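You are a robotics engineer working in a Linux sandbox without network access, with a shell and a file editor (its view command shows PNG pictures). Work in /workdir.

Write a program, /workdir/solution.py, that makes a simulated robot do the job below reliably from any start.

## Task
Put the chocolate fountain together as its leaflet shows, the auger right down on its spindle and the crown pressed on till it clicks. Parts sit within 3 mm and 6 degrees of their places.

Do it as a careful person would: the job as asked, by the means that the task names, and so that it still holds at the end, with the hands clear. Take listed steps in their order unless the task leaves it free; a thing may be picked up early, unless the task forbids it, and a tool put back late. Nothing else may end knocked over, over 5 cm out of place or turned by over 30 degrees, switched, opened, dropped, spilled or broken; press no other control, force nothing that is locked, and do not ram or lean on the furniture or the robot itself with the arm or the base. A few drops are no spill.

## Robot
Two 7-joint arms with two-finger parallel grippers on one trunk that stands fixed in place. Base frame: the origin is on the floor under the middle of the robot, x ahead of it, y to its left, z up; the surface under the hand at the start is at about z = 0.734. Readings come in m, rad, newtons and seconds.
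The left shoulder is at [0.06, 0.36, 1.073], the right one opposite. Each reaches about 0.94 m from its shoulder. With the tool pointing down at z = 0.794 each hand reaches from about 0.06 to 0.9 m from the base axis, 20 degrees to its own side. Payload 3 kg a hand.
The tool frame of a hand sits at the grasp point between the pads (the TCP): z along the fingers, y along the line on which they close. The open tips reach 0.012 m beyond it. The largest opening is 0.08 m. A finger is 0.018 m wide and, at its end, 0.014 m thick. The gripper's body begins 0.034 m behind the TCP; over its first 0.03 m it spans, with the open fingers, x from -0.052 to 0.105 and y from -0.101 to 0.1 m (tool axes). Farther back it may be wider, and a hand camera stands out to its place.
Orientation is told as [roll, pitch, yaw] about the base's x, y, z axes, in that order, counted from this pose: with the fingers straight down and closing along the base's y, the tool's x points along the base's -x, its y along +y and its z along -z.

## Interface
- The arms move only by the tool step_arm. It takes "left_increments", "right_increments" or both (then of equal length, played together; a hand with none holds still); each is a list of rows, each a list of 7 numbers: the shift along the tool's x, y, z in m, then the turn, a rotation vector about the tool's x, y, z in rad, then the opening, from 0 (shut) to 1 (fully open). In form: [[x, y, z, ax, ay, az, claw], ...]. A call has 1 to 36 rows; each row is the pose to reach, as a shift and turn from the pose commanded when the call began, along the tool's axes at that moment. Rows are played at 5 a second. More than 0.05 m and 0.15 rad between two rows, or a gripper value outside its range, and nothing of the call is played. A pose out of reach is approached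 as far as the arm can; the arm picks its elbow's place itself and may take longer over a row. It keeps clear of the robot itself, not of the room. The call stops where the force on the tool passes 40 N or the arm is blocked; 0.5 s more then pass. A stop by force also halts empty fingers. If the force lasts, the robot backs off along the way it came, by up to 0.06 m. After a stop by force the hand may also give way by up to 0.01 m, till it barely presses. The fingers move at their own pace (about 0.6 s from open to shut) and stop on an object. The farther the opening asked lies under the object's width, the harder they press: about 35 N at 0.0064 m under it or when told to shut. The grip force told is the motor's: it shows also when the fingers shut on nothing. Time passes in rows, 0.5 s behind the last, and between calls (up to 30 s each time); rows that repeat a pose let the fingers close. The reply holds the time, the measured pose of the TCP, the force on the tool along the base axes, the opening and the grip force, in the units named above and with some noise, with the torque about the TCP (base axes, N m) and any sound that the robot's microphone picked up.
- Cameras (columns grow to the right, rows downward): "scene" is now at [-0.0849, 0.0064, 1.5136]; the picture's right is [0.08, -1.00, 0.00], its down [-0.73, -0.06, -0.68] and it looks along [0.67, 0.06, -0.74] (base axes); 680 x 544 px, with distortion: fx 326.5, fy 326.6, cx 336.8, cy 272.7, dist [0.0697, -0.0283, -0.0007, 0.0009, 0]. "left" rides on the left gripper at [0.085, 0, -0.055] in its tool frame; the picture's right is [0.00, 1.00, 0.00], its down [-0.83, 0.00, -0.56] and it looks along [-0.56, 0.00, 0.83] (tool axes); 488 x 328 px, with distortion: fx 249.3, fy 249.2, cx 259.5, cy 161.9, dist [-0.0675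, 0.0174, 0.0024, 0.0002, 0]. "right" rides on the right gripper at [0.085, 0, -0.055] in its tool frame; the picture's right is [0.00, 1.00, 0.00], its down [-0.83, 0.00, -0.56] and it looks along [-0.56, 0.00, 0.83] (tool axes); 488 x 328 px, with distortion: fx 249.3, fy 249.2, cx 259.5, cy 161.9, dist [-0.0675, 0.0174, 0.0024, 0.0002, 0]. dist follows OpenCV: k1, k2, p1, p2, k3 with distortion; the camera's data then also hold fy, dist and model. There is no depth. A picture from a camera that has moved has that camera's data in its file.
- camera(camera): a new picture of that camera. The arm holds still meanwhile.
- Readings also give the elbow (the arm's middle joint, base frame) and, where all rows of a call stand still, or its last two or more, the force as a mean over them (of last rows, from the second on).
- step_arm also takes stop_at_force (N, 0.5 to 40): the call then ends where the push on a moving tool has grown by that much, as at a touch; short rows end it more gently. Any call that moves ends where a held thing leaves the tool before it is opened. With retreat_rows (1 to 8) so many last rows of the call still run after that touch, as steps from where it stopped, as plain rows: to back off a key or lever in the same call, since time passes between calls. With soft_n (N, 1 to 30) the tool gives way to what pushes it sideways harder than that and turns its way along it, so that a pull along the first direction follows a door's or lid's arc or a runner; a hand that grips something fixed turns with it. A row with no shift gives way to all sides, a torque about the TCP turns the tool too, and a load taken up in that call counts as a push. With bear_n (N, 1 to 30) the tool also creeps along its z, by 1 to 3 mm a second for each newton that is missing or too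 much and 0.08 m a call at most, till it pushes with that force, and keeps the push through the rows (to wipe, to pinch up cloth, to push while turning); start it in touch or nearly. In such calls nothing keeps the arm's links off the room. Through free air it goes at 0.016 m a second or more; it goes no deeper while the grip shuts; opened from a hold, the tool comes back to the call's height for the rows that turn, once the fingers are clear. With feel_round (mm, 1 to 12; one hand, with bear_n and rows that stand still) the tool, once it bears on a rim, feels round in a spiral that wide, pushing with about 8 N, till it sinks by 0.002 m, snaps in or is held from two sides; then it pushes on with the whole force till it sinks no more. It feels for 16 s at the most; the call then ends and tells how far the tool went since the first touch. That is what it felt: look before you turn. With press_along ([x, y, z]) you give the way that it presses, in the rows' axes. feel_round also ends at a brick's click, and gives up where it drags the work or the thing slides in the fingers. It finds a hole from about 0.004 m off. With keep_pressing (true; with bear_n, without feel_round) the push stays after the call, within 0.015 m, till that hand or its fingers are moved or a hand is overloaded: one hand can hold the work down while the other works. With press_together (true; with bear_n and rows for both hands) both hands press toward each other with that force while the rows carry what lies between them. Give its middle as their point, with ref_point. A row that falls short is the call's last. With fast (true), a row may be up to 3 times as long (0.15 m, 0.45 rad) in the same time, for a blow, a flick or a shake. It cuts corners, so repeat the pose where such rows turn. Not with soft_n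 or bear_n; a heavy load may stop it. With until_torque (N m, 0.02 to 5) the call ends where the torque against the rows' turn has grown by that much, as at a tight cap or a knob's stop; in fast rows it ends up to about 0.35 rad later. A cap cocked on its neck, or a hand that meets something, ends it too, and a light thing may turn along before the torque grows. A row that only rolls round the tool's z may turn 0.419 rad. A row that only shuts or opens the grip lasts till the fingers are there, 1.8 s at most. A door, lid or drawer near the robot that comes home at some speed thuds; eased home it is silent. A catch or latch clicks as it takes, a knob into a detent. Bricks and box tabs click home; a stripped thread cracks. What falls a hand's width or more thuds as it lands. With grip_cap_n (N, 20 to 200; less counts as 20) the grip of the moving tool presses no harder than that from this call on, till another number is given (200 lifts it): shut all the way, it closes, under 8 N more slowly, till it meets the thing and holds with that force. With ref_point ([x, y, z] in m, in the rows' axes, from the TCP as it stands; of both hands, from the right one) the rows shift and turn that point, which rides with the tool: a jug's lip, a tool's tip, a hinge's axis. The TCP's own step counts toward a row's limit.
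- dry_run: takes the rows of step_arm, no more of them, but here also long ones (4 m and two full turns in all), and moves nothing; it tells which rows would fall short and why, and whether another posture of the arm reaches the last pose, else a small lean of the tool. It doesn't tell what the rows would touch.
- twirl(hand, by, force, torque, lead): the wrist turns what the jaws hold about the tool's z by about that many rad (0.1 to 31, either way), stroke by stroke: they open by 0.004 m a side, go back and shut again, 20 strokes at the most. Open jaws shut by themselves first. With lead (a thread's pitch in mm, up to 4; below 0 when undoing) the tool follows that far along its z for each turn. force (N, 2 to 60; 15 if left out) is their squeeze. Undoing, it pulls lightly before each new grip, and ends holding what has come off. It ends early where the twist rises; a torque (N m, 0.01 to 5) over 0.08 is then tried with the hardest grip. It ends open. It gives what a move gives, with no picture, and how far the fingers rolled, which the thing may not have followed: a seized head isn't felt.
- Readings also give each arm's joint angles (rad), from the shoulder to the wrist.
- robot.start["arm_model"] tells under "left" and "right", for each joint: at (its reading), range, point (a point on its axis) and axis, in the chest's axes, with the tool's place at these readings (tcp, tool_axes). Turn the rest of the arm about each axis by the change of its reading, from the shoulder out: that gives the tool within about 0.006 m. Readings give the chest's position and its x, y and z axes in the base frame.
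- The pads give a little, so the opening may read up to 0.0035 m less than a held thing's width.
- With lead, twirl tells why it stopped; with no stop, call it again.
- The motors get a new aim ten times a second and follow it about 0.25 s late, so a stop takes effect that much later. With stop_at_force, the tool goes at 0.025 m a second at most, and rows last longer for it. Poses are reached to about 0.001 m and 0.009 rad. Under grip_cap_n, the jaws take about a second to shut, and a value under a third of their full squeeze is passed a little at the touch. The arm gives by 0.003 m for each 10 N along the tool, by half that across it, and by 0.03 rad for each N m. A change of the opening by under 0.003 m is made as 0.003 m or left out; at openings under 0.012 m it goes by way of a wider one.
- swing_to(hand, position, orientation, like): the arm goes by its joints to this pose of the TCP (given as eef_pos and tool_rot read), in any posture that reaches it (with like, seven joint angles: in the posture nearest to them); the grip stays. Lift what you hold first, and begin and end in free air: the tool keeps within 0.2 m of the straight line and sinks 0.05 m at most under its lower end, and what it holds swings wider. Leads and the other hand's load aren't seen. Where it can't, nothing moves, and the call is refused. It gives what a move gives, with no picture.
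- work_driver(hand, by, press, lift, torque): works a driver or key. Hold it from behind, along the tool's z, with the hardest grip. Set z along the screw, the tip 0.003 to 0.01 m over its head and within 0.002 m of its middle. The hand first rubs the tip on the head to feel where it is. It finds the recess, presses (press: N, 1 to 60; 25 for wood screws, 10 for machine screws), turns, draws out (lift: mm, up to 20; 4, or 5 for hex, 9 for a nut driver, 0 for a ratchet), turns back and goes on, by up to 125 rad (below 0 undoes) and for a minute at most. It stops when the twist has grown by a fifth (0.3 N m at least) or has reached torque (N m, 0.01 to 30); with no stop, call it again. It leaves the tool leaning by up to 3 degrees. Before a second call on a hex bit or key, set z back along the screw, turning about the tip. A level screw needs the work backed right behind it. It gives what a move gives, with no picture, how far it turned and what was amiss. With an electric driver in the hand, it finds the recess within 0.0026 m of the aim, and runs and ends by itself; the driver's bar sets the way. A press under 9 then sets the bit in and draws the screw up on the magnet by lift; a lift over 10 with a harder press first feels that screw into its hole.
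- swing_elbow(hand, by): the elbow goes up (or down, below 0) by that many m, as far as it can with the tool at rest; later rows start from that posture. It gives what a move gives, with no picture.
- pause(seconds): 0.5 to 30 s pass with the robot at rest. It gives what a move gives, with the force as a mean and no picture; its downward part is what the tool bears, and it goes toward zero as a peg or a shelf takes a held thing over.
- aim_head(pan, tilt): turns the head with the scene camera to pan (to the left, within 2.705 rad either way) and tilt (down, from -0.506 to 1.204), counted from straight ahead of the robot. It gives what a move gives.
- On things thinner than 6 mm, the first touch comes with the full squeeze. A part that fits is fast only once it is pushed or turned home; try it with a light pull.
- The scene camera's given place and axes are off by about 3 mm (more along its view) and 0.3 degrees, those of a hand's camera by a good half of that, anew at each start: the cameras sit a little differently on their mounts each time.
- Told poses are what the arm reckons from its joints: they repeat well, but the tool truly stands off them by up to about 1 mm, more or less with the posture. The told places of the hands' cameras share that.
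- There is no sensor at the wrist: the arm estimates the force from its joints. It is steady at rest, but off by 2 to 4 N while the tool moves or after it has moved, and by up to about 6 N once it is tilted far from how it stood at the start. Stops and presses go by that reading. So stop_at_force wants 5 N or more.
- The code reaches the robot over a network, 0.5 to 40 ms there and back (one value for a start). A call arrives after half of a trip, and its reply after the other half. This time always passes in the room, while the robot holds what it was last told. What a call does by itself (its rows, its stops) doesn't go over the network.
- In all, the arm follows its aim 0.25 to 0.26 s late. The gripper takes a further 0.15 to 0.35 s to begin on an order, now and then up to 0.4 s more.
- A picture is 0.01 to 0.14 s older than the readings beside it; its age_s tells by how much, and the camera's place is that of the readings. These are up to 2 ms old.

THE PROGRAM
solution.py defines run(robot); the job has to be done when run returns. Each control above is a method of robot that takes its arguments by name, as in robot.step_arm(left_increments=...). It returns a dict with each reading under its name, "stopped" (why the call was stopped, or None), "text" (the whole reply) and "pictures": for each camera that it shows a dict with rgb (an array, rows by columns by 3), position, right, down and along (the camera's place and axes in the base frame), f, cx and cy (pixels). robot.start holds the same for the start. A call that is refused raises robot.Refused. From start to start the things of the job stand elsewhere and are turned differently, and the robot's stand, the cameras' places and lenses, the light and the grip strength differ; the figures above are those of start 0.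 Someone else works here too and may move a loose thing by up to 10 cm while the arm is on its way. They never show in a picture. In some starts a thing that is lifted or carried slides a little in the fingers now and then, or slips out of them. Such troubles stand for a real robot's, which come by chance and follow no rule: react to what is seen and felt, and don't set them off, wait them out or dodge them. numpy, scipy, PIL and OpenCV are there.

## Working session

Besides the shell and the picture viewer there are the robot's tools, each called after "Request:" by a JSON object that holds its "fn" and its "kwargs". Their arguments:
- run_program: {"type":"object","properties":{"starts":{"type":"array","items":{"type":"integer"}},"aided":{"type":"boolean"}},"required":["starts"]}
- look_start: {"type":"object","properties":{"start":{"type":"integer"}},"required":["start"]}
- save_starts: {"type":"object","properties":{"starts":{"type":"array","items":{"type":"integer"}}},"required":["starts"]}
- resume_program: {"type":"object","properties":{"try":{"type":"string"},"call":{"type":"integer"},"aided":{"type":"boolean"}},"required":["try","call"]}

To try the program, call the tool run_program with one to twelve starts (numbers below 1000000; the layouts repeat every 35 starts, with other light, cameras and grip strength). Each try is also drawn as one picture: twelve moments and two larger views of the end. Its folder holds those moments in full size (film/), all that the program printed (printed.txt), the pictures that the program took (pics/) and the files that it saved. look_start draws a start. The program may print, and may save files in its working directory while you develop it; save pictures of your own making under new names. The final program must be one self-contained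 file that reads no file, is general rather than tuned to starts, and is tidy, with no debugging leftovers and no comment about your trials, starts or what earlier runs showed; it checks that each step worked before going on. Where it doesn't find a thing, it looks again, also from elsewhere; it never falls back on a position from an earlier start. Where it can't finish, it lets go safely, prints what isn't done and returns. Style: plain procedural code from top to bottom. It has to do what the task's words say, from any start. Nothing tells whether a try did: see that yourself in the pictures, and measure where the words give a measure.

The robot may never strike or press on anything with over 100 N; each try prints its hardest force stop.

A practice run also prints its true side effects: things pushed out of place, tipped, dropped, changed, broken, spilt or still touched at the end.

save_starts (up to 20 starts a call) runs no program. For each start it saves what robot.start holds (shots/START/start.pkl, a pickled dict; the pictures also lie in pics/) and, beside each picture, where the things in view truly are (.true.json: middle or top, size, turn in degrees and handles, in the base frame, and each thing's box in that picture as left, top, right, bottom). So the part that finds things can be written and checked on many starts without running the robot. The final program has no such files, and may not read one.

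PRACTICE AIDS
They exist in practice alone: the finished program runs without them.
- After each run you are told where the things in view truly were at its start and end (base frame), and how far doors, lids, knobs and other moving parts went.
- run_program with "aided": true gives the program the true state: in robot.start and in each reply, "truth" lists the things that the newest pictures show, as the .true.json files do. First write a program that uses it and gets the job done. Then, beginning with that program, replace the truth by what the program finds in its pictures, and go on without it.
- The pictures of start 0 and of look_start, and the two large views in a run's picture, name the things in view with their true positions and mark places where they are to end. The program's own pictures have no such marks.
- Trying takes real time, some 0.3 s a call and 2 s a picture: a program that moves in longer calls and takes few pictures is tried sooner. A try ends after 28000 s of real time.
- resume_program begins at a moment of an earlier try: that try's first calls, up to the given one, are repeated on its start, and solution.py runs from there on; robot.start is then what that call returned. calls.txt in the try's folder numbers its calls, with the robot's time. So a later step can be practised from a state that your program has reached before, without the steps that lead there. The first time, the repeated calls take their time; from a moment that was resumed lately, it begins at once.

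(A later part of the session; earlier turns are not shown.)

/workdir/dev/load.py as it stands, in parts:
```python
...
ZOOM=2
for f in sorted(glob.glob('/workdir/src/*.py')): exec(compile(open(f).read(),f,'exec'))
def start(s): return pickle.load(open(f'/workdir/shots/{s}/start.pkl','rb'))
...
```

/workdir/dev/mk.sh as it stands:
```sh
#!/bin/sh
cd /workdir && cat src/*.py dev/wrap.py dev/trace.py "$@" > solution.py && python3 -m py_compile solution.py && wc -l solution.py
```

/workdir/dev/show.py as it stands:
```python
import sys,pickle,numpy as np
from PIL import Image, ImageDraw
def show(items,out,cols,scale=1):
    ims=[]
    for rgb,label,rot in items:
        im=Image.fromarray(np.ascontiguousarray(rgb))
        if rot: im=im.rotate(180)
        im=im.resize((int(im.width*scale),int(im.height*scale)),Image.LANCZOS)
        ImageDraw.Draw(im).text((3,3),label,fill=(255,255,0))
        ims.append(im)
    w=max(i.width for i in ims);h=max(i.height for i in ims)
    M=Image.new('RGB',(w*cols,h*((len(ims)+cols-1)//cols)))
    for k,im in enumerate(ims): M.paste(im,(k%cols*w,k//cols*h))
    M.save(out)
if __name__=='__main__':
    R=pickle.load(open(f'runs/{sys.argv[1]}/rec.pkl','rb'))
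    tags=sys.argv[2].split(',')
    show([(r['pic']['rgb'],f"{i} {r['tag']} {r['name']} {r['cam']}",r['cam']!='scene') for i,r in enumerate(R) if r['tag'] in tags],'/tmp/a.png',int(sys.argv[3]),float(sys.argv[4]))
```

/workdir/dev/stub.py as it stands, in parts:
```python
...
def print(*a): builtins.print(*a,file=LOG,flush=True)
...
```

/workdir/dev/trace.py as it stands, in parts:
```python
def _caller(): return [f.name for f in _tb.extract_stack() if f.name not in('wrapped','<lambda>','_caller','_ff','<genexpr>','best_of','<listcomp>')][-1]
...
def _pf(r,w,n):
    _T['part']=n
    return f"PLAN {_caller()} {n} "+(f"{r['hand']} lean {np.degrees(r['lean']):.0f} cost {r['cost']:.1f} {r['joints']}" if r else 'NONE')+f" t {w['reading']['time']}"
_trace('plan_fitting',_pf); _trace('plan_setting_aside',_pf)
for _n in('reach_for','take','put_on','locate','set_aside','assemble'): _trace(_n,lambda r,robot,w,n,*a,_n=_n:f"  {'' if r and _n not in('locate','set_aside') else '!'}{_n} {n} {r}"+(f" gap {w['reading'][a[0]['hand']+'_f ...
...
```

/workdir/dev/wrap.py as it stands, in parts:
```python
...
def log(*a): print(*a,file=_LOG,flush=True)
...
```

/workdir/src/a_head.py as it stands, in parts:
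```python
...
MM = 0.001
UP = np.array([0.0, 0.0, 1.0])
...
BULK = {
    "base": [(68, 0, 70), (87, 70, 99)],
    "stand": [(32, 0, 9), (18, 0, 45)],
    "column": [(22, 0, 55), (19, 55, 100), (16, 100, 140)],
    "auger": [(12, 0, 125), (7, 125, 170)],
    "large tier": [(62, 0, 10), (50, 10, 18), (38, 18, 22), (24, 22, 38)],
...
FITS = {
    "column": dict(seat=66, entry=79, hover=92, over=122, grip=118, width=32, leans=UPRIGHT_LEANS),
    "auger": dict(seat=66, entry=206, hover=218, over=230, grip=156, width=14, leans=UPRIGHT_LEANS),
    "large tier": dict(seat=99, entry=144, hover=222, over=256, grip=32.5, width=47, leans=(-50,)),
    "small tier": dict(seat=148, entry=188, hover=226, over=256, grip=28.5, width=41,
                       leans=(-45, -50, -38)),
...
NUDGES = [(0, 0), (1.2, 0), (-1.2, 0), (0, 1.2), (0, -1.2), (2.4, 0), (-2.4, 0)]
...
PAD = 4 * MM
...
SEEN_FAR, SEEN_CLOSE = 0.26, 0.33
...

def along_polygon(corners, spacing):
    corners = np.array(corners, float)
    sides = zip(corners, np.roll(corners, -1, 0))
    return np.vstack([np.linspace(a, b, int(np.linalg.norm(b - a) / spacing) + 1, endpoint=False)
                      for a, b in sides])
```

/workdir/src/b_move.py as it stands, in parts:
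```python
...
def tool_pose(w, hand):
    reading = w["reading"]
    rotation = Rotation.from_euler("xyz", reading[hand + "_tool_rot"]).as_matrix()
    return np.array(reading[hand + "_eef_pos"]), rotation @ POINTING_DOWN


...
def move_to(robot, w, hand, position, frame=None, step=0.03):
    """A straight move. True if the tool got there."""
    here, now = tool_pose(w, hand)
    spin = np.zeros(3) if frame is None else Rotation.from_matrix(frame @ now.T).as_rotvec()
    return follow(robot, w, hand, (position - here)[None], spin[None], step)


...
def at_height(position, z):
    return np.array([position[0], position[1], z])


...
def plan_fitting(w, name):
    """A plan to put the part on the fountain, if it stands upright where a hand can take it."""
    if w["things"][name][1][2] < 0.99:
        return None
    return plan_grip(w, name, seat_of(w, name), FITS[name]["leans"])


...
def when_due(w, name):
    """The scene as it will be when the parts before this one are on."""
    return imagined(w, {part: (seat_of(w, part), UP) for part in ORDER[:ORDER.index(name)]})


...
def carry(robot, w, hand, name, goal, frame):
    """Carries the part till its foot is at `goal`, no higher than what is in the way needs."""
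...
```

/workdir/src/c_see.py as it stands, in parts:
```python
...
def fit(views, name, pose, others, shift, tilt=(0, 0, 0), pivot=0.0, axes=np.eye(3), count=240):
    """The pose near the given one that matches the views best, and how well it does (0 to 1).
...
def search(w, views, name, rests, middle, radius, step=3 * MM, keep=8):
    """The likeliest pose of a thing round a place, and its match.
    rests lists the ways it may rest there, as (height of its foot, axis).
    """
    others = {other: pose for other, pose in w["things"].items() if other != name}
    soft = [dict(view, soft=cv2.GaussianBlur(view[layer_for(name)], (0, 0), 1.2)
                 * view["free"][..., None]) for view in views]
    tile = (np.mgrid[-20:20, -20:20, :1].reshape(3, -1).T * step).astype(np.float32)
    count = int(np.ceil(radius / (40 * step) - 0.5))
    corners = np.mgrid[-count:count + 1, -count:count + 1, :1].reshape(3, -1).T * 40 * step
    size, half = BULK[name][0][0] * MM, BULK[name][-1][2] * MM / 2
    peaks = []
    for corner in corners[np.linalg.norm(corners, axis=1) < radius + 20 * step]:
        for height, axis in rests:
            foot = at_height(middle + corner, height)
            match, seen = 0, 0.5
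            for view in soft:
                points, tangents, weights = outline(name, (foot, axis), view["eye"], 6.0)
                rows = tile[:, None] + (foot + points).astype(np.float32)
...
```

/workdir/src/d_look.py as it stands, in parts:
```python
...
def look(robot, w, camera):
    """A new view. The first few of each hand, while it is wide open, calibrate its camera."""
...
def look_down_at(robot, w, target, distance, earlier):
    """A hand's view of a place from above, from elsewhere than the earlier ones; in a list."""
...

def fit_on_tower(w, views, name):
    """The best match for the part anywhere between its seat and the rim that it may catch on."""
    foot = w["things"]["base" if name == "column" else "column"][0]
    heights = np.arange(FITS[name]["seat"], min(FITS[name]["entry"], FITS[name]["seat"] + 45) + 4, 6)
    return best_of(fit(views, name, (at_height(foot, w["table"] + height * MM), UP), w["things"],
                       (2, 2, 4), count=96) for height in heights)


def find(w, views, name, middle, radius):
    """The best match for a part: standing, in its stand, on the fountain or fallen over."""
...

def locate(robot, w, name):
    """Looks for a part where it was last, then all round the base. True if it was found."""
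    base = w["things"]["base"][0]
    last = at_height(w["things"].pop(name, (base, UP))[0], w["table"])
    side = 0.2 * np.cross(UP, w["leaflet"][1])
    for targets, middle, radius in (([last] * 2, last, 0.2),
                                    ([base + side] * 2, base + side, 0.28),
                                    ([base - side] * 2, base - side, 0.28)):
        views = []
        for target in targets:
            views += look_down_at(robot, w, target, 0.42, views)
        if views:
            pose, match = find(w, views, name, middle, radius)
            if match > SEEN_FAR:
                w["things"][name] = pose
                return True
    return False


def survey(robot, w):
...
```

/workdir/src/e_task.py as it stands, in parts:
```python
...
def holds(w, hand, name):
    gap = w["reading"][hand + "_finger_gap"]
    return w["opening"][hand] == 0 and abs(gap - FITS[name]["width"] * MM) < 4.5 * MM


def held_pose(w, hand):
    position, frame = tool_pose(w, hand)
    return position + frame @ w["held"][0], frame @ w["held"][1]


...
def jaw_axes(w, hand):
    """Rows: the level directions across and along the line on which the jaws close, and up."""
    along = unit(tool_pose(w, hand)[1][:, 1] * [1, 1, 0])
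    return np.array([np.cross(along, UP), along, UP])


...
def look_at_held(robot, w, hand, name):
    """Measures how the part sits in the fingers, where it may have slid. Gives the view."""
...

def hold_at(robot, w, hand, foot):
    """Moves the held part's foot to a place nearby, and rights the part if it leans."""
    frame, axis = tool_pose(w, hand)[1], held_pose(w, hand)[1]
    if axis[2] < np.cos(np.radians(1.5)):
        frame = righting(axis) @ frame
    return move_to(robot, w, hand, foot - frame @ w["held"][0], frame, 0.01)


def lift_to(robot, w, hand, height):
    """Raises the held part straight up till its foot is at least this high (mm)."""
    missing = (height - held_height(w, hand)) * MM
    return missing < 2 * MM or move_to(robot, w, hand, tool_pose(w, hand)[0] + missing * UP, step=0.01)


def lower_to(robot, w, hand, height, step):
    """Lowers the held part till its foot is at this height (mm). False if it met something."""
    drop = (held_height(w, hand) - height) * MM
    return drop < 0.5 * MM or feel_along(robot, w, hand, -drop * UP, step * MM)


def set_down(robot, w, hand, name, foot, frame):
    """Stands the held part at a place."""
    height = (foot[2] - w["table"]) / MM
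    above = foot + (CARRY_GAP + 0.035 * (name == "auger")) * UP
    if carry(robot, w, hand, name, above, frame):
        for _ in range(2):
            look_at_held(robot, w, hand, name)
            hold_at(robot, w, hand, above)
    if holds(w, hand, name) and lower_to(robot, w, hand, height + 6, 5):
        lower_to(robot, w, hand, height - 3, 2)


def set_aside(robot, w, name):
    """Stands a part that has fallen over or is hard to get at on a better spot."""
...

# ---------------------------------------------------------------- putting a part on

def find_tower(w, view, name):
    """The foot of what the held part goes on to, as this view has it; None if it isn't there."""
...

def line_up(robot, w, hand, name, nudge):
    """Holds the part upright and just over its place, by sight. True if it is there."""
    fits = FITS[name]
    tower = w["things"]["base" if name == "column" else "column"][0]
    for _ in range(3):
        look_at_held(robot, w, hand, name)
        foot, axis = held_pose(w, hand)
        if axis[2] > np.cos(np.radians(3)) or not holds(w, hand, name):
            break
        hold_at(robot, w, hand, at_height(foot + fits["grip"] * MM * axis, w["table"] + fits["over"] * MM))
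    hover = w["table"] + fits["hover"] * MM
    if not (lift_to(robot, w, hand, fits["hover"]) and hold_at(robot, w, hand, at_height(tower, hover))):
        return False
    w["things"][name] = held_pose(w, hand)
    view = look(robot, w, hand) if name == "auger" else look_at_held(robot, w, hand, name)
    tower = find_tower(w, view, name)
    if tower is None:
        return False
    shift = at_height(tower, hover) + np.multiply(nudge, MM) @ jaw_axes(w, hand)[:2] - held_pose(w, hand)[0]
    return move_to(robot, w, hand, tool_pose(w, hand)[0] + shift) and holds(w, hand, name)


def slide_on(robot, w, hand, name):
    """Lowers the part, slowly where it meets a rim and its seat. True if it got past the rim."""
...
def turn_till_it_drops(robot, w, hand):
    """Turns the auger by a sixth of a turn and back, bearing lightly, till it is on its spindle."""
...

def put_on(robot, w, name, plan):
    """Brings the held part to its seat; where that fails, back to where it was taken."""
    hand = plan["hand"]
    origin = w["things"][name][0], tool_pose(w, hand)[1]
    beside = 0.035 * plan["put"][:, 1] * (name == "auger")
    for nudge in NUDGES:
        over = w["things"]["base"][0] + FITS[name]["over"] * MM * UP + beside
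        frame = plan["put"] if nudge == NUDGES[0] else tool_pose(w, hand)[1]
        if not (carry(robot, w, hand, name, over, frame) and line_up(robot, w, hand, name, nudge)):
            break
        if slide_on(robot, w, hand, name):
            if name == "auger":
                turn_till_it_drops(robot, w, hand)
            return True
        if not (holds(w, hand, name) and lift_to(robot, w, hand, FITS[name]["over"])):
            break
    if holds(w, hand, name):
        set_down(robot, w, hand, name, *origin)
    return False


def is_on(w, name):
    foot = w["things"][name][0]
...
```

```bash
cd /workdir && cut -c1-150 runs/011_start4/log.txt; echo; grep -v " pic " runs/011_start1/log.txt | tail -n +14 | cut -c1-135; python3 dev/show.py 011_start4 reach_for,look_at_held,seen_on,look_down_at 4 0.7
```

```text
   pic 0 scene find_base
    search base x3 m 0.38 tilt 0.0 err [2.92 1.98 1.5 ] true tilt 0
   pic 1 left look_down_at
   pic 2 left look_down_at
   pic 3 left look_down_at
    search base x13 m 0.50 tilt 0.0 err [0.43 1.5  1.5 ] true tilt 0
    fit survey base (2, 2, 5) m 0.50 d [-0.11  0.12 -0.91] tilt 0.0 err [0.32 1.62 0.59] true tilt 0
    search large tier x1 m 0.55 tilt 0.0 err [0.87 1.42 0.09] true tilt 0
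    search small tier x1 m 0.48 tilt 0.0 err [-0.57  1.78  0.09] true tilt 0
    search column x1 m 0.39 tilt 0.0 err [1.28 1.68 0.09] true tilt 0
    search stand x1 m 0.50 tilt 0.0 err [ 0.61  1.78 -0.41] true tilt 0
    search crown x1 m 0.38 tilt 0.0 err [0.13 1.52 0.09] true tilt 0
PLAN _pf auger left lean 0 cost 0.2 [ 0.34  0.    0.    2.04  0.    1.09 -3.07] t 17.4
PLAN _pf auger left lean 0 cost 0.2 [ 0.34  0.    0.    2.04  0.    1.09 -3.07] t 17.4
PLAN _pf auger left lean 0 cost 0.2 [ 0.34  0.    0.    2.04  0.    1.09 -3.07] t 17.4
PLAN _pf large tier left lean -50 cost 0.9 [-0.16  0.87  0.11  0.94  0.82  1.07  1.68] t 17.4
PLAN _pf large tier left lean -50 cost 0.9 [-0.16  0.87  0.11  0.94  0.82  1.07  1.68] t 17.4
PLAN _pf large tier left lean -50 cost 0.9 [-0.16  0.87  0.11  0.94  0.82  1.07  1.68] t 17.4
PLAN _pf small tier left lean -45 cost 0.4 [ 0.86  0.76 -0.08  1.02 -0.69  1.61 -1.23] t 17.4
PLAN _pf small tier left lean -45 cost 0.4 [ 0.86  0.76 -0.08  1.02 -0.69  1.61 -1.23] t 17.4
PLAN _pf small tier left lean -45 cost 0.4 [ 0.86  0.76 -0.08  1.02 -0.69  1.61 -1.23] t 17.4
PLAN _pf crown left lean 0 cost 0.2 [ 0.6  -0.02  0.    2.07  0.    1.09 -3.06] t 17.4
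PLAN _pf crown left lean 0 cost 0.2 [ 0.6  -0.02  0.    2.07  0.    1.09 -3.06] t 17.4
PLAN _pf crown left lean 0 cost 0.2 [ 0.6  -0.02  0.    2.07  0.    1.09 -3.06] t 17.4
PLAN _pf column left lean 0 cost 0.0 [-0.04  0.61  0.    1.17  0.    1.36 -1.87] t 17.4
   pic 4 left reach_for
    fit reach_for column (7, 7, 5) m 0.59 d [-1.18 -0.91  0.06] tilt 0.0 err [0.1  0.76 0.15] true tilt 0
    fit reach_for column (2, 2, 2) m 0.59 d [-0.01 -0.01 -0.  ] tilt 0.0 err [0.1  0.75 0.14] true tilt 0
   pic 5 left reach_for
    fit reach_for column (3, 3, 3) m 0.55 d [0.44 0.01 0.15] tilt 0.0 err [0.53 0.76 0.29] true tilt 0
    fit reach_for column (2, 2, 2) m 0.53 d [-0.17  0.02 -0.03] tilt 0.0 err [0.36 0.79 0.26] true tilt 0
  reach_for column True
  take column True gap 0.0319 table err 0.3
  carry column True h 121.2 F [0.2, 0.5, -1.5] gap 0.0306
   pic 6 left look_at_held
    fit look_at_held column (1.5, 1, 0) m 0.12 d [0.26 1.2  0.  ] tilt 0.5 err [-14.23 -24.    20.46] true tilt 23
    fit look_at_held column (6, 1, 16) m 0.13 d [-1.34 -4.22 -5.12] tilt 0.1 err [-15.87 -28.7   15.34] true tilt 23
    fit look_at_held column (12, 1, 30) m 0.59 d [ 29.12  49.15 -15.22] tilt 23.4 err [ 0.54  0.47 -0.54] true tilt 23
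    STOP hold_at move_to stopped in row 6 (left hand): the held thing left the tool;   [0.1, 0.9, -0.7] [0.2, 0.6, -1.4]
   pic 7 left look_at_held
    fit look_at_held column (1.5, 1, 0) m 0.02 d [-0.42  0.29 -0.  ] tilt 0.1 err [37.95 67.67 78.37] true tilt 77
    fit look_at_held column (6, 1, 16) m 0.09 d [5.18 5.82 2.56] tilt 4.0 err [40.79 69.09 80.76] true tilt 77
    fit look_at_held column (12, 1, 30) m 0.05 d [11.46 19.53  4.76] tilt 12.8 err [42.38 73.34 81.4 ] true tilt 77
   pic 8 left look_at_held
    fit look_at_held column (1.5, 1, 0) m -0.00 d [0.66 1.73 0.  ] tilt 0.3 err [31.85 56.83 49.18] true tilt 78
    fit look_at_held column (6, 1, 16) m 0.07 d [  0.74   2.27 -12.28] tilt 2.5 err [33.48 60.35 36.83] true tilt 78
    fit look_at_held column (12, 1, 30) m 0.08 d [-47.39 -81.86  42.84] tilt 43.6 err [ 8.07 15.36 72.67] true tilt 78
    fit find_tower base (4, 4, 0) m 0.55 d [0.26 0.07 0.  ] tilt 0.0 err [0.58 1.69 0.76] true tilt 0
  !line_up column False h 92.3 F [1.0, -0.7, 1.1] gap 0.0
  !put_on column False
   pic 9 left look_down_at
   pic 10 left look_down_at
    search column x1 m 0.16 tilt 0.0 err [113.18 140.16 -42.74] true tilt 78
    on_tower column m 0.07 h 69.9 tilt 0.0 err [31.15 57.92 27.15] true tilt 78
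    search column x36 m 0.18 tilt 90.0 err [ -18.48 -118.98  -90.74] true tilt 78
   pic 11 left look_down_at
   pic 12 left look_down_at
    search column x1 m 0.21 tilt 0.0 err [177.96 229.18 -42.74] true tilt 78
    on_tower column m 0.06 h 78.3 tilt 0.0 err [29.95 56.52 35.61] true tilt 78
    search column x36 m 0.35 tilt 90.0 err [488.28 407.39 -90.74] true tilt 78
  !locate column True
PLAN _pf column NONE t 82.5
PLAN _pf column left lean 0 cost 0.1 [ 0.04  0.46  0.    1.41  0.    1.27 -3.1 ] t 82.5
PLAN _pf column left lean -28 cost 1.8 [ 0.2   0.98  0.    0.7   0.03  0.97 -3.22] t 82.5
PLAN _pf column left lean 0 cost 0.1 [ 0.48  0.25  0.    1.72  0.    1.17 -3.19] t 82.5
PLAN _pf column left lean 0 cost 0.1 [ 0.13  0.25  0.    1.72  0.    1.17 -1.44] t 82.5
PLAN _pf column left lean -28 cost 1.4 [ 0.29  0.9  -0.    0.84 -0.02  0.91 -3.1 ] t 82.5
PLAN _pf column left lean 0 cost 0.1 [ 0.48  0.47  0.    1.39  0.    1.28 -2.4 ] t 82.5
PLAN _pf column left lean 0 cost 0.0 [0.09 0.67 0.   1.08 0.   1.4  1.67] t 82.5
PLAN _pf column left lean 0 cost 0.1 [ 0.22  0.14  0.    1.86  0.    1.13 -3.19] t 82.5
PLAN _pf column NONE t 82.5
  !set_aside column False
  !assemble column False

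PLAN _pf large tier left lean -50 cost 0.5 [-0.22  0.73  0.09  1.13  0.8   1.49  1.26] t 14.1
PLAN _pf small tier right lean -45 cost 0.4 [0.13 0.67 0.07 1.19 0.69 1.59 1.14] t 14.1
PLAN _pf small tier right lean -45 cost 0.4 [0.13 0.67 0.07 1.19 0.69 1.59 1.14] t 14.1
PLAN _pf small tier right lean -45 cost 0.4 [0.13 0.67 0.07 1.19 0.69 1.59 1.14] t 14.1
PLAN _pf crown left lean 0 cost 0.1 [ 0.86  0.32  0.    1.64  0.    1.18 -2.55] t 14.1
PLAN _pf crown left lean 0 cost 0.1 [ 0.86  0.32  0.    1.64  0.    1.18 -2.55] t 14.1
PLAN _pf crown left lean 0 cost 0.1 [ 0.86  0.32  0.    1.64  0.    1.18 -2.55] t 14.1
PLAN _pf column left lean 0 cost 0.1 [ 0.19 -0.    0.    2.07  0.    1.07 -2.16] t 14.1
    fit reach_for column (7, 7, 5) m 0.60 d [ 0.93  2.01 -0.57] tilt 0.0 err [ 0.04  0.67 -0.21] true tilt 0
    fit reach_for column (2, 2, 2) m 0.60 d [-0.02  0.   -0.02] tilt 0.0 err [ 0.02  0.68 -0.23] true tilt 0
    fit reach_for column (3, 3, 3) m 0.54 d [0.11 0.07 0.76] tilt 0.0 err [0.14 0.74 0.53] true tilt 0
    fit reach_for column (2, 2, 2) m 0.55 d [ 0.14  0.16 -0.03] tilt 0.0 err [0.28 0.9  0.5 ] true tilt 0
  reach_for column True
  take column True gap 0.0312 table err 0.5
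  carry column True h 121.7 F [-2.6, 0.1, -2.1] gap 0.0312
    fit look_at_held column (1.5, 1, 0) m 0.56 d [-0.98 -0.33 -0.  ] tilt 0.3 err [0.63 0.55 0.2 ] true tilt 0
    fit look_at_held column (6, 1, 16) m 0.57 d [-0.89 -0.21 -0.3 ] tilt 0.3 err [ 0.48  0.49 -0.1 ] true tilt 0
    fit look_at_held column (1.5, 1, 0) m 0.57 d [-0.01 -0.02  0.  ] tilt 0.3 err [0.41 0.68 0.1 ] true tilt 0
    fit look_at_held column (6, 1, 16) m 0.58 d [ 0.08  0.03 -0.05] tilt 0.4 err [0.42 0.68 0.04] true tilt 0
    fit find_tower base (4, 4, 0) m 0.64 d [0.33 1.8  0.  ] tilt 0.0 err [-0.56  0.88  1.  ] true tilt 0
  line_up column True h 91.6 F [-2.7, -1.4, -0.7] gap 0.0312
    fit look_at_held column (1.5, 1, 0) m 0.53 d [ 0.34  0.13 -0.  ] tilt 0.2 err [-0.14  0.47  0.5 ] true tilt 0
    fit look_at_held column (6, 1, 16) m 0.54 d [ 0.55  0.28 -0.28] tilt 0.4 err [-0.22  0.43  0.22] true tilt 0
  slide_on column True h 66.0 F [-2.7, -1.0, 2.9] gap 0.0312
  put_on column True
    on_tower column m 0.60 h 65.4 tilt 0.0 err [-0.23  0.55 -0.06] true tilt 0
  seen_on column True h 114.1 F [-2.3, 0.0, 1.3] gap 0.08
  assemble column True
PLAN _pf auger left lean 0 cost 0.0 [0.68 0.4  0.   1.52 0.   1.22 0.68] t 59.4
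    fit reach_for auger (7, 7, 5) m 0.57 d [-1.41  0.93  0.89] tilt 0.0 err [-1.03 -0.13  1.39] true tilt 0
    fit reach_for auger (2, 2, 2) m 0.57 d [-0.01  0.01  0.03] tilt 0.0 err [-1.04 -0.12  1.43] true tilt 0
    fit reach_for auger (3, 3, 3) m 0.56 d [ 0.79  0.42 -0.69] tilt 0.0 err [-0.26  0.3   0.73] true tilt 0
    fit reach_for auger (2, 2, 2) m 0.54 d [-0.31 -0.12  0.17] tilt 0.0 err [-0.57  0.18  0.91] true tilt 0
  reach_for auger True
  take auger True gap 0.0134 table err 0.9
  carry auger True h 229.3 F [-2.5, -1.9, -0.2] gap 0.0137
    fit look_at_held auger (1.5, 1, 0) m 0.61 d [-0.33 -0.87  0.01] tilt 0.8 err [-1.    0.01  0.21] true tilt 1
    fit look_at_held auger (6, 1, 16) m 0.64 d [ 0.05 -0.65 -1.77] tilt 0.9 err [ 0.14  0.34 -1.56] true tilt 1
    fit find_tower column (4, 4, 0) m 0.36 d [-0.49 -1.17  0.  ] tilt 0.0 err [-0.72 -0.62  0.35] true tilt 0
  line_up auger True h 217.8 F [-2.2, -0.8, -0.1] gap 0.0137
  slide_on auger True h 66.1 F [-3.2, -2.0, 3.3] gap 0.0137
  turned h 66.1
  put_on auger True
    on_tower auger m 0.63 h 65.8 tilt 0.0 err [-1.48 -0.68  0.73] true tilt 0
  seen_on auger True h 114.3 F [-1.9, -0.5, -0.4] gap 0.0796
  assemble auger True
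PLAN _pf large tier left lean -50 cost 0.5 [-0.22  0.73  0.09  1.13  0.8   1.49  1.26] t 98.4
    fit reach_for large tier (7, 7, 5) m 0.58 d [ 1.39  1.18 -0.07] tilt 0.0 err [-0.15 -0.12  0.84] true tilt 0
    fit reach_for large tier (2, 2, 2) m 0.58 d [ 0.02  0.03 -0.05] tilt 0.0 err [-0.13 -0.09  0.79] true tilt 0
    fit reach_for large tier (3, 3, 3) m 0.60 d [-0.42  0.66 -0.62] tilt 0.0 err [-0.55  0.57  0.17] true tilt 0
    fit reach_for large tier (2, 2, 2) m 0.51 d [ 0.11 -0.17  0.13] tilt 0.0 err [-0.44  0.39  0.3 ] true tilt 0
  reach_for large tier True
  take large tier True gap 0.0461 table err 0.3
  carry large tier True h 256.7 F [-4.1, 1.2, -1.0] gap 0.0461
    fit look_at_held large tier (1.5, 1, 0) m 0.58 d [-0.33 -0.41  0.  ] tilt 0.5 err [-0.22 -0.01  0.  ] true tilt 0
    fit look_at_held large tier (6, 1, 16) m 0.59 d [-0.41 -0.43 -0.4 ] tilt 0.5 err [-0.24 -0.01 -0.4 ] true tilt 0
    fit look_at_held large tier (1.5, 1, 0) m 0.63 d [0.27 0.32 0.  ] tilt 0.5 err [-0.58 -0.2  -0.09] true tilt 0
    fit look_at_held large tier (6, 1, 16) m 0.63 d [ 0.24  0.32 -0.03] tilt 0.5 err [-0.6  -0.19 -0.12] true tilt 0
    fit find_tower column's neck (4, 4, 0) m 0.50 d [-0.73  0.46  0.  ] tilt 0.0 err [-1.46 -0.16 -0.26] true tilt 0
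  line_up large tier True h 222.0 F [-3.4, -1.2, 1.3] gap 0.0461
    STOP lower_to feel_along stopped in row 4 (left hand): the force on the tool changed   [-4.1, 1.0, 1.7] [0.1, -0.7, -0.3]
  slide_on large tier True h 99.2 F [-4.1, 1.0, 1.7] gap 0.0461
  put_on large tier True
    on_tower large tier m 0.77 h 98.5 tilt 0.0 err [ 0.09 -0.26 -0.16] true tilt 0
  seen_on large tier True h 148.9 F [-3.6, 0.0, -1.7] gap 0.08
  assemble large tier True
PLAN _pf small tier right lean -45 cost 0.4 [0.13 0.67 0.07 1.19 0.69 1.59 1.14] t 133.3
    fit reach_for small tier (7, 7, 5) m 0.65 d [0.39 0.58 0.12] tilt 0.0 err [-0.06 -0.47  0.42] true tilt 0
    fit reach_for small tier (2, 2, 2) m 0.65 d [0.01 0.01 0.1 ] tilt 0.0 err [-0.04 -0.46  0.52] true tilt 0
    fit reach_for small tier (3, 3, 3) m 0.62 d [ 0.01 -0.44 -0.45] tilt 0.0 err [-0.03 -0.9   0.07] true tilt 0
    fit reach_for small tier (2, 2, 2) m 0.59 d [0.   0.14 0.17] tilt 0.0 err [-0.03 -0.76  0.25] true tilt 0
  reach_for small tier True
  take small tier True gap 0.0402 table err 0.2
  carry small tier True h 255.7 F [0.3, -0.5, -1.0] gap 0.0402
    fit look_at_held small tier (1.5, 1, 0) m 0.52 d [-0.28 -0.12  0.  ] tilt 0.1 err [ 0.89 -1.05 -0.06] true tilt 0
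    fit look_at_held small tier (6, 1, 16) m 0.57 d [-0.27  0.    0.5 ] tilt 0.2 err [ 0.86 -0.92  0.44] true tilt 0
    fit look_at_held small tier (1.5, 1, 0) m 0.59 d [ 0.17 -0.15  0.  ] tilt 0.3 err [ 0.25 -0.72  0.34] true tilt 0
    fit look_at_held small tier (6, 1, 16) m 0.62 d [ 0.17 -0.13  0.21] tilt 0.3 err [ 0.24 -0.7   0.55] true tilt 0
    fit find_tower column's neck (4, 4, 0) m 0.50 d [ 0.68 -0.96  0.  ] tilt 0.0 err [ 0.22 -1.13 -0.31] true tilt 0
  line_up small tier True h 225.7 F [0.4, -1.3, -1.7] gap 0.0402
    STOP lower_to feel_along stopped in row 4 (right hand): the force on the tool changed  [-1.8, -1.1, 0.0] [0.8, -0.3, 0.1]
  slide_on small tier True h 148.5 F [0.8, -0.3, 0.1] gap 0.0402
  put_on small tier True
    on_tower small tier m 0.55 h 148.6 tilt 0.0 err [ 0.91 -0.88  0.84] true tilt 0
  seen_on small tier True h 198.2 F [0.1, -1.0, -1.9] gap 0.08
  assemble small tier True
PLAN _pf crown left lean 0 cost 0.1 [ 0.86  0.32  0.    1.64  0.    1.18 -2.55] t 173.7
    fit reach_for crown (7, 7, 5) m 0.60 d [0.02 1.82 0.09] tilt 0.0 err [ 0.7  -0.27  0.34] true tilt 0
    fit reach_for crown (2, 2, 2) m 0.60 d [ 0.01 -0.    0.06] tilt 0.0 err [ 0.71 -0.27  0.4 ] true tilt 0
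    fit reach_for crown (3, 3, 3) m 0.58 d [ 0.09 -0.11  0.31] tilt 0.0 err [ 0.8  -0.38  0.71] true tilt 0
    fit reach_for crown (2, 2, 2) m 0.58 d [0.06 0.03 0.02] tilt 0.0 err [ 0.86 -0.35  0.73] true tilt 0
  reach_for crown True
  take crown True gap 0.0543 table err 0.7
  carry crown True h 257.1 F [-3.2, -0.2, 1.2] gap 0.0543
    fit look_at_held crown (1.5, 1, 0) m 0.60 d [ 0.25  0.09 -0.  ] tilt 0.2 err [0.3  0.6  0.83] true tilt 0
    fit look_at_held crown (6, 1, 16) m 0.59 d [ 0.23  0.03 -0.04] tilt 0.2 err [0.29 0.53 0.79] true tilt 0
    fit look_at_held crown (1.5, 1, 0) m 0.59 d [-0.42 -0.16  0.  ] tilt 0.2 err [ 0.56  0.04 -0.17] true tilt 0
    fit look_at_held crown (6, 1, 16) m 0.60 d [-0.32 -0.14  0.07] tilt 0.2 err [ 0.66  0.06 -0.1 ] true tilt 0
    fit find_tower column (4, 4, 0) m 0.73 d [0.15 1.65 0.  ] tilt 0.0 err [0.37 0.52 0.17] true tilt 0
  line_up crown True h 244.7 F [-0.8, -1.0, 0.7] gap 0.0543
    STOP lower_to feel_along stopped in row 5 (left hand): the force on the tool changed   [-2.5, -0.7, -0.1] [0.3, -1.2, -2.4]
  slide_on crown True h 195.3 F [-2.5, -0.7, -0.1] gap 0.0543
  put_on crown True
    on_tower crown m 0.56 h 194.7 tilt 0.0 err [-0.4   0.19  0.47] true tilt 0
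  seen_on crown True h 245.2 F [-1.2, -0.5, 1.2] gap 0.08
  assemble crown True
PLAN _pf crown left lean 0 cost 0.0 [ 0.42  0.34  0.    1.61  0.    1.19 -2.72] t 212.3
    STOP press_crown feel_along stopped in row 24 (left hand): the force on the tool changed snap [-2.2, -0.3, 2.3] [-0.6, -0.1, -0.6]
  press True t 226.7
```

View /tmp/a.png

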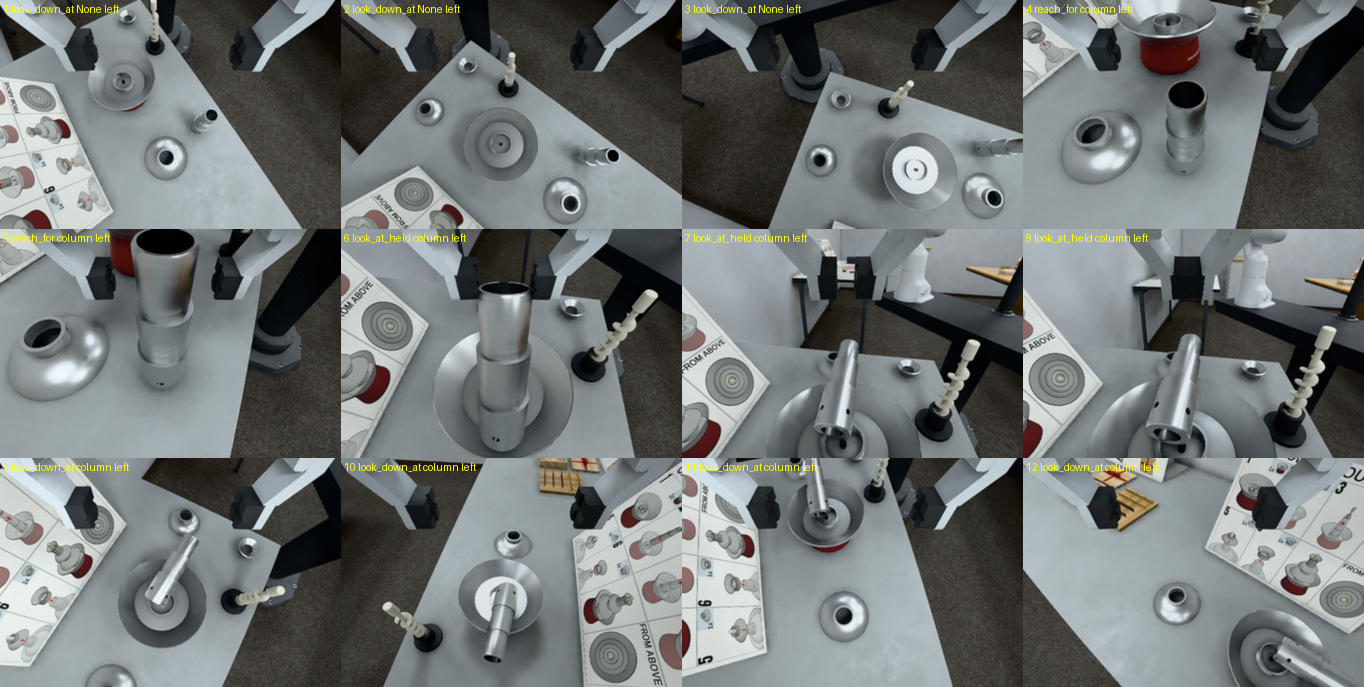

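```bash
cd /workdir && cat > dev/ed.py <<'EOF'
import re
def sub(f,a,b):
    f='/workdir/src/'+f+'.py' if '/' not in f else f
    s=open(f).read(); assert s.count(a)==1,(f,a,s.count(a)); open(f,'w').write(s.replace(a,b))
def redef(f,name,text):
    f='/workdir/src/'+f+'.py'
    s=open(f).read(); a=s.index('def '+name+'('); m=re.search(r'\n\n\n(?=\S)',s[a:]); b=a+m.start()+1 if m else len(s)
    open(f,'w').write(s[:a]+(text.strip('\n')+'\n'+s[b:] if text.strip() else s[b:].lstrip('\n')))
EOF
python3 - <<'EOF'
import sys; sys.path.insert(0,'dev')
from ed import *
redef('e_task','line_up','''
def line_up(robot, w, hand, name, nudge):
    """Holds the part upright and just over its place, by sight. True if it is there."""
    look_at_held(robot, w, hand, name)
    hover = FITS[name]["hover"]
    place = at_height(w["things"][goes_on(name)][0], w["table"] + hover * MM)
    if not (sits_well(w, hand, name) and lift_to(robot, w, hand, hover)
            and hold_at(robot, w, hand, place)):
        return False
    w["things"][name] = held_pose(w, hand)
    view = look(robot, w, hand) if name == "auger" else look_at_held(robot, w, hand, name)
    if not see_tower(w, view, name):
        return False
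    shift = (w["things"][goes_on(name)][0] - held_pose(w, hand)[0]) * [1, 1, 0]
    shift += np.multiply(nudge, MM) @ jaw_axes(w, hand)[:2]
    return move_to(robot, w, hand, tool_pose(w, hand)[0] + shift) and holds(w, hand, name)
''')
redef('e_task','find_tower','''
def see_tower(w, view, name):
    """Measures what the held part goes on to in the same view. False if it isn't there."""
    target = goes_on(name)
    others = {other: pose for other, pose in w["things"].items() if other != target}
    shape = "column's neck" if "tier" in name else target
    pose, match = fit([view], shape, w["things"][target], others, (4, 4, 0))
    if match > 0.2:
        w["things"][target] = pose
    return match > 0.2
''')
sub('e_task','def hold_at(','''def sits_well(w, hand, name):
    """Whether the part is held about upright and about where it was gripped."""
    slid = w["held"][0] + FITS[name]["grip"] * MM * w["held"][1] - PAD * UP
    upright = held_pose(w, hand)[1][2] > np.cos(np.radians(12))
    return holds(w, hand, name) and upright and np.linalg.norm(slid) < 17 * MM


def hold_at(''')
redef('e_task','set_down','''
def set_down(robot, w, hand, name, foot, frame):
    """Stands the held part at a place, righting it when it is nearly there."""
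    height = (foot[2] - w["table"]) / MM
    above = foot + (0.045 if name == "auger" else 0.012) * UP
    if carry(robot, w, hand, name, above + 0.02 * UP, frame):
        for _ in range(2):
            if holds(w, hand, name):
                look_at_held(robot, w, hand, name)
                hold_at(robot, w, hand, above)
    if holds(w, hand, name) and lower_to(robot, w, hand, height + 6, 5):
        lower_to(robot, w, hand, height - 3, 2)
''')
redef('e_task','put_on','''
def put_on(robot, w, name, plan):
    """Brings the held part to its seat; where that fails, back to where it was taken."""
    hand, frame, over = plan["hand"], plan["put"], FITS[name]["over"]
    origin = w["things"][name][0], tool_pose(w, hand)[1]
    beside = 0.035 * frame[:, 1] * (name == "auger")
    lifted = name != "column" or lift_to(robot, w, hand, over)
    for nudge in NUDGES:
        place = w["things"]["base"][0] + over * MM * UP + beside
        if not (lifted and carry(robot, w, hand, name, place, frame)
                and line_up(robot, w, hand, name, nudge)):
            break
        if slide_on(robot, w, hand, name):
            if name == "auger":
                turn_till_it_drops(robot, w, hand)
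            return True
        lifted = holds(w, hand, name) and lift_to(robot, w, hand, over)
        frame = tool_pose(w, hand)[1]
    if holds(w, hand, name):
        set_down(robot, w, hand, name, *origin)
    return False
''')
sub('e_task','''            for _ in range(3):
                if name in w["things"] and not plan_fitting(when_due(w, name), name) and set_aside(robot, w, name):
                    locate(robot, w, name)
''','''            bring_within_reach(robot, w, name)
''')
sub('e_task','''

# ---------------------------------------------------------------- putting a part on''','''

def bring_within_reach(robot, w, name):
    """Sets a part aside early if the tower would later bar the way to it."""
    for _ in range(3):
        if name not in w["things"] or plan_fitting(when_due(w, name), name):
            return
        if not (set_aside(robot, w, name) and locate(robot, w, name)):
            return


# ---------------------------------------------------------------- putting a part on''')
sub('d_look','''def fit_on_tower(w, views, name):''','''def goes_on(name):
    return "base" if name == "column" else "column"


def fit_on_tower(w, views, name):''')
sub('d_look','''w["things"]["base" if name == "column" else "column"][0]''','''w["things"][goes_on(name)][0]''')
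redef('d_look','locate','''
def locate(robot, w, name):
    """Looks for a part where it was last, then round the base. True if a further view agrees."""
    base = w["things"]["base"][0]
    last = at_height(w["things"].pop(name, (base, UP))[0], w["table"])
    side = 0.2 * np.cross(UP, w["leaflet"][1])
    for middle in (last, base + side, base - side):
        views = look_down_at(robot, w, middle, 0.45, [])
        views += look_down_at(robot, w, middle, 0.45, views)
        pose, match = find(w, views, name, middle, 0.25) if views else (None, 0)
        if match > SEEN_FAR:
            middle = pose[0] + half_height(name) * pose[1]
            further = look_down_at(robot, w, middle, 0.35, views)
            pose = find(w, views + further, name, pose[0], 0.03)[0]
            if not further or fit(further, name, pose, w["things"], (3, 3, 0))[1] > SEEN_FAR:
                w["things"][name] = pose
                return True
    return False
''')
sub('a_head','def along_polygon(','''def half_height(name):
    return BULK[name][-1][2] * MM / 2


def along_polygon(''')
sub('c_see','size, half = BULK[name][0][0] * MM, BULK[name][-1][2] * MM / 2','size, half = BULK[name][0][0] * MM, half_height(name)')
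sub('e_task','BULK[name][-1][2] * MM / 2','half_height(name)')
sub('dev/trace.py',"'_ff',","'_ff','_pf',")
sub('dev/trace.py',"    _T['part']=n\n","    _T['part']=n\n    if r and _caller() in('bring_within_reach','plan_setting_aside'): return\n")
EOF
cat > dev/an.py <<'EOF'
import sys,glob,re
# prints only the unusual lines of each log
for f in sorted(glob.glob(f'runs/{sys.argv[1]}*/log.txt'),key=lambda f:int(re.search(r'start(\d+)',f)[1])):
    out=[]; small=None
    for l in open(f):
        l=l.strip(); m=re.search(r' m (-?[\d.]+)',l); m=float(m[1]) if m else None
        e=re.search(r'err \[([^\]]*)\]',l); e=max(abs(float(x)) for x in e[1].split()) if e and 'stale' not in l else 0
        keep=l.startswith('!') or 'REFUSED' in l or 'NONE' in l or 'Error' in l or 'thud' in l
        if l.startswith('STOP'): keep|=not(l.startswith('STOP lower_to feel_along stopped') and 'force' in l or 'snap' in l)
        if l.startswith('fit look_at_held'):
            if '(1.5' in l: small=m; keep|=e>2.5
            else: keep|=m>small+.04 and max(abs(float(x)) for x in re.search(r'd \[([^\]]*)\]',l)[1].split())>2
        elif l.startswith('fit'): keep|=(m<.3 or e>2.5) and 'survey' not in l
        elif l.startswith('search'): keep|=(m>.26 and e>6 and 'base' not in l) or (m<.28 and 0<e<6)
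        if l.startswith(('!take','!put_on','!reach_for')) and out and not out[-1].startswith('!locate'): keep=False
        if keep: out.append(re.sub(r' +',' ',re.sub(r'(\.\d)\d(?=[ \]]+[-\d\]t ])',r'\1',l) if 0 else l).replace('stopped in row','row').replace('true tilt','tt').replace('tilt 0.0 ','')[:125])
    if out: print(f[5:-8]); print('\n'.join('  '+l for l in out[:int(sys.argv[2]) if len(sys.argv)>2 else 12]))
EOF
dev/mk.sh
```

```text
1281 solution.py
```

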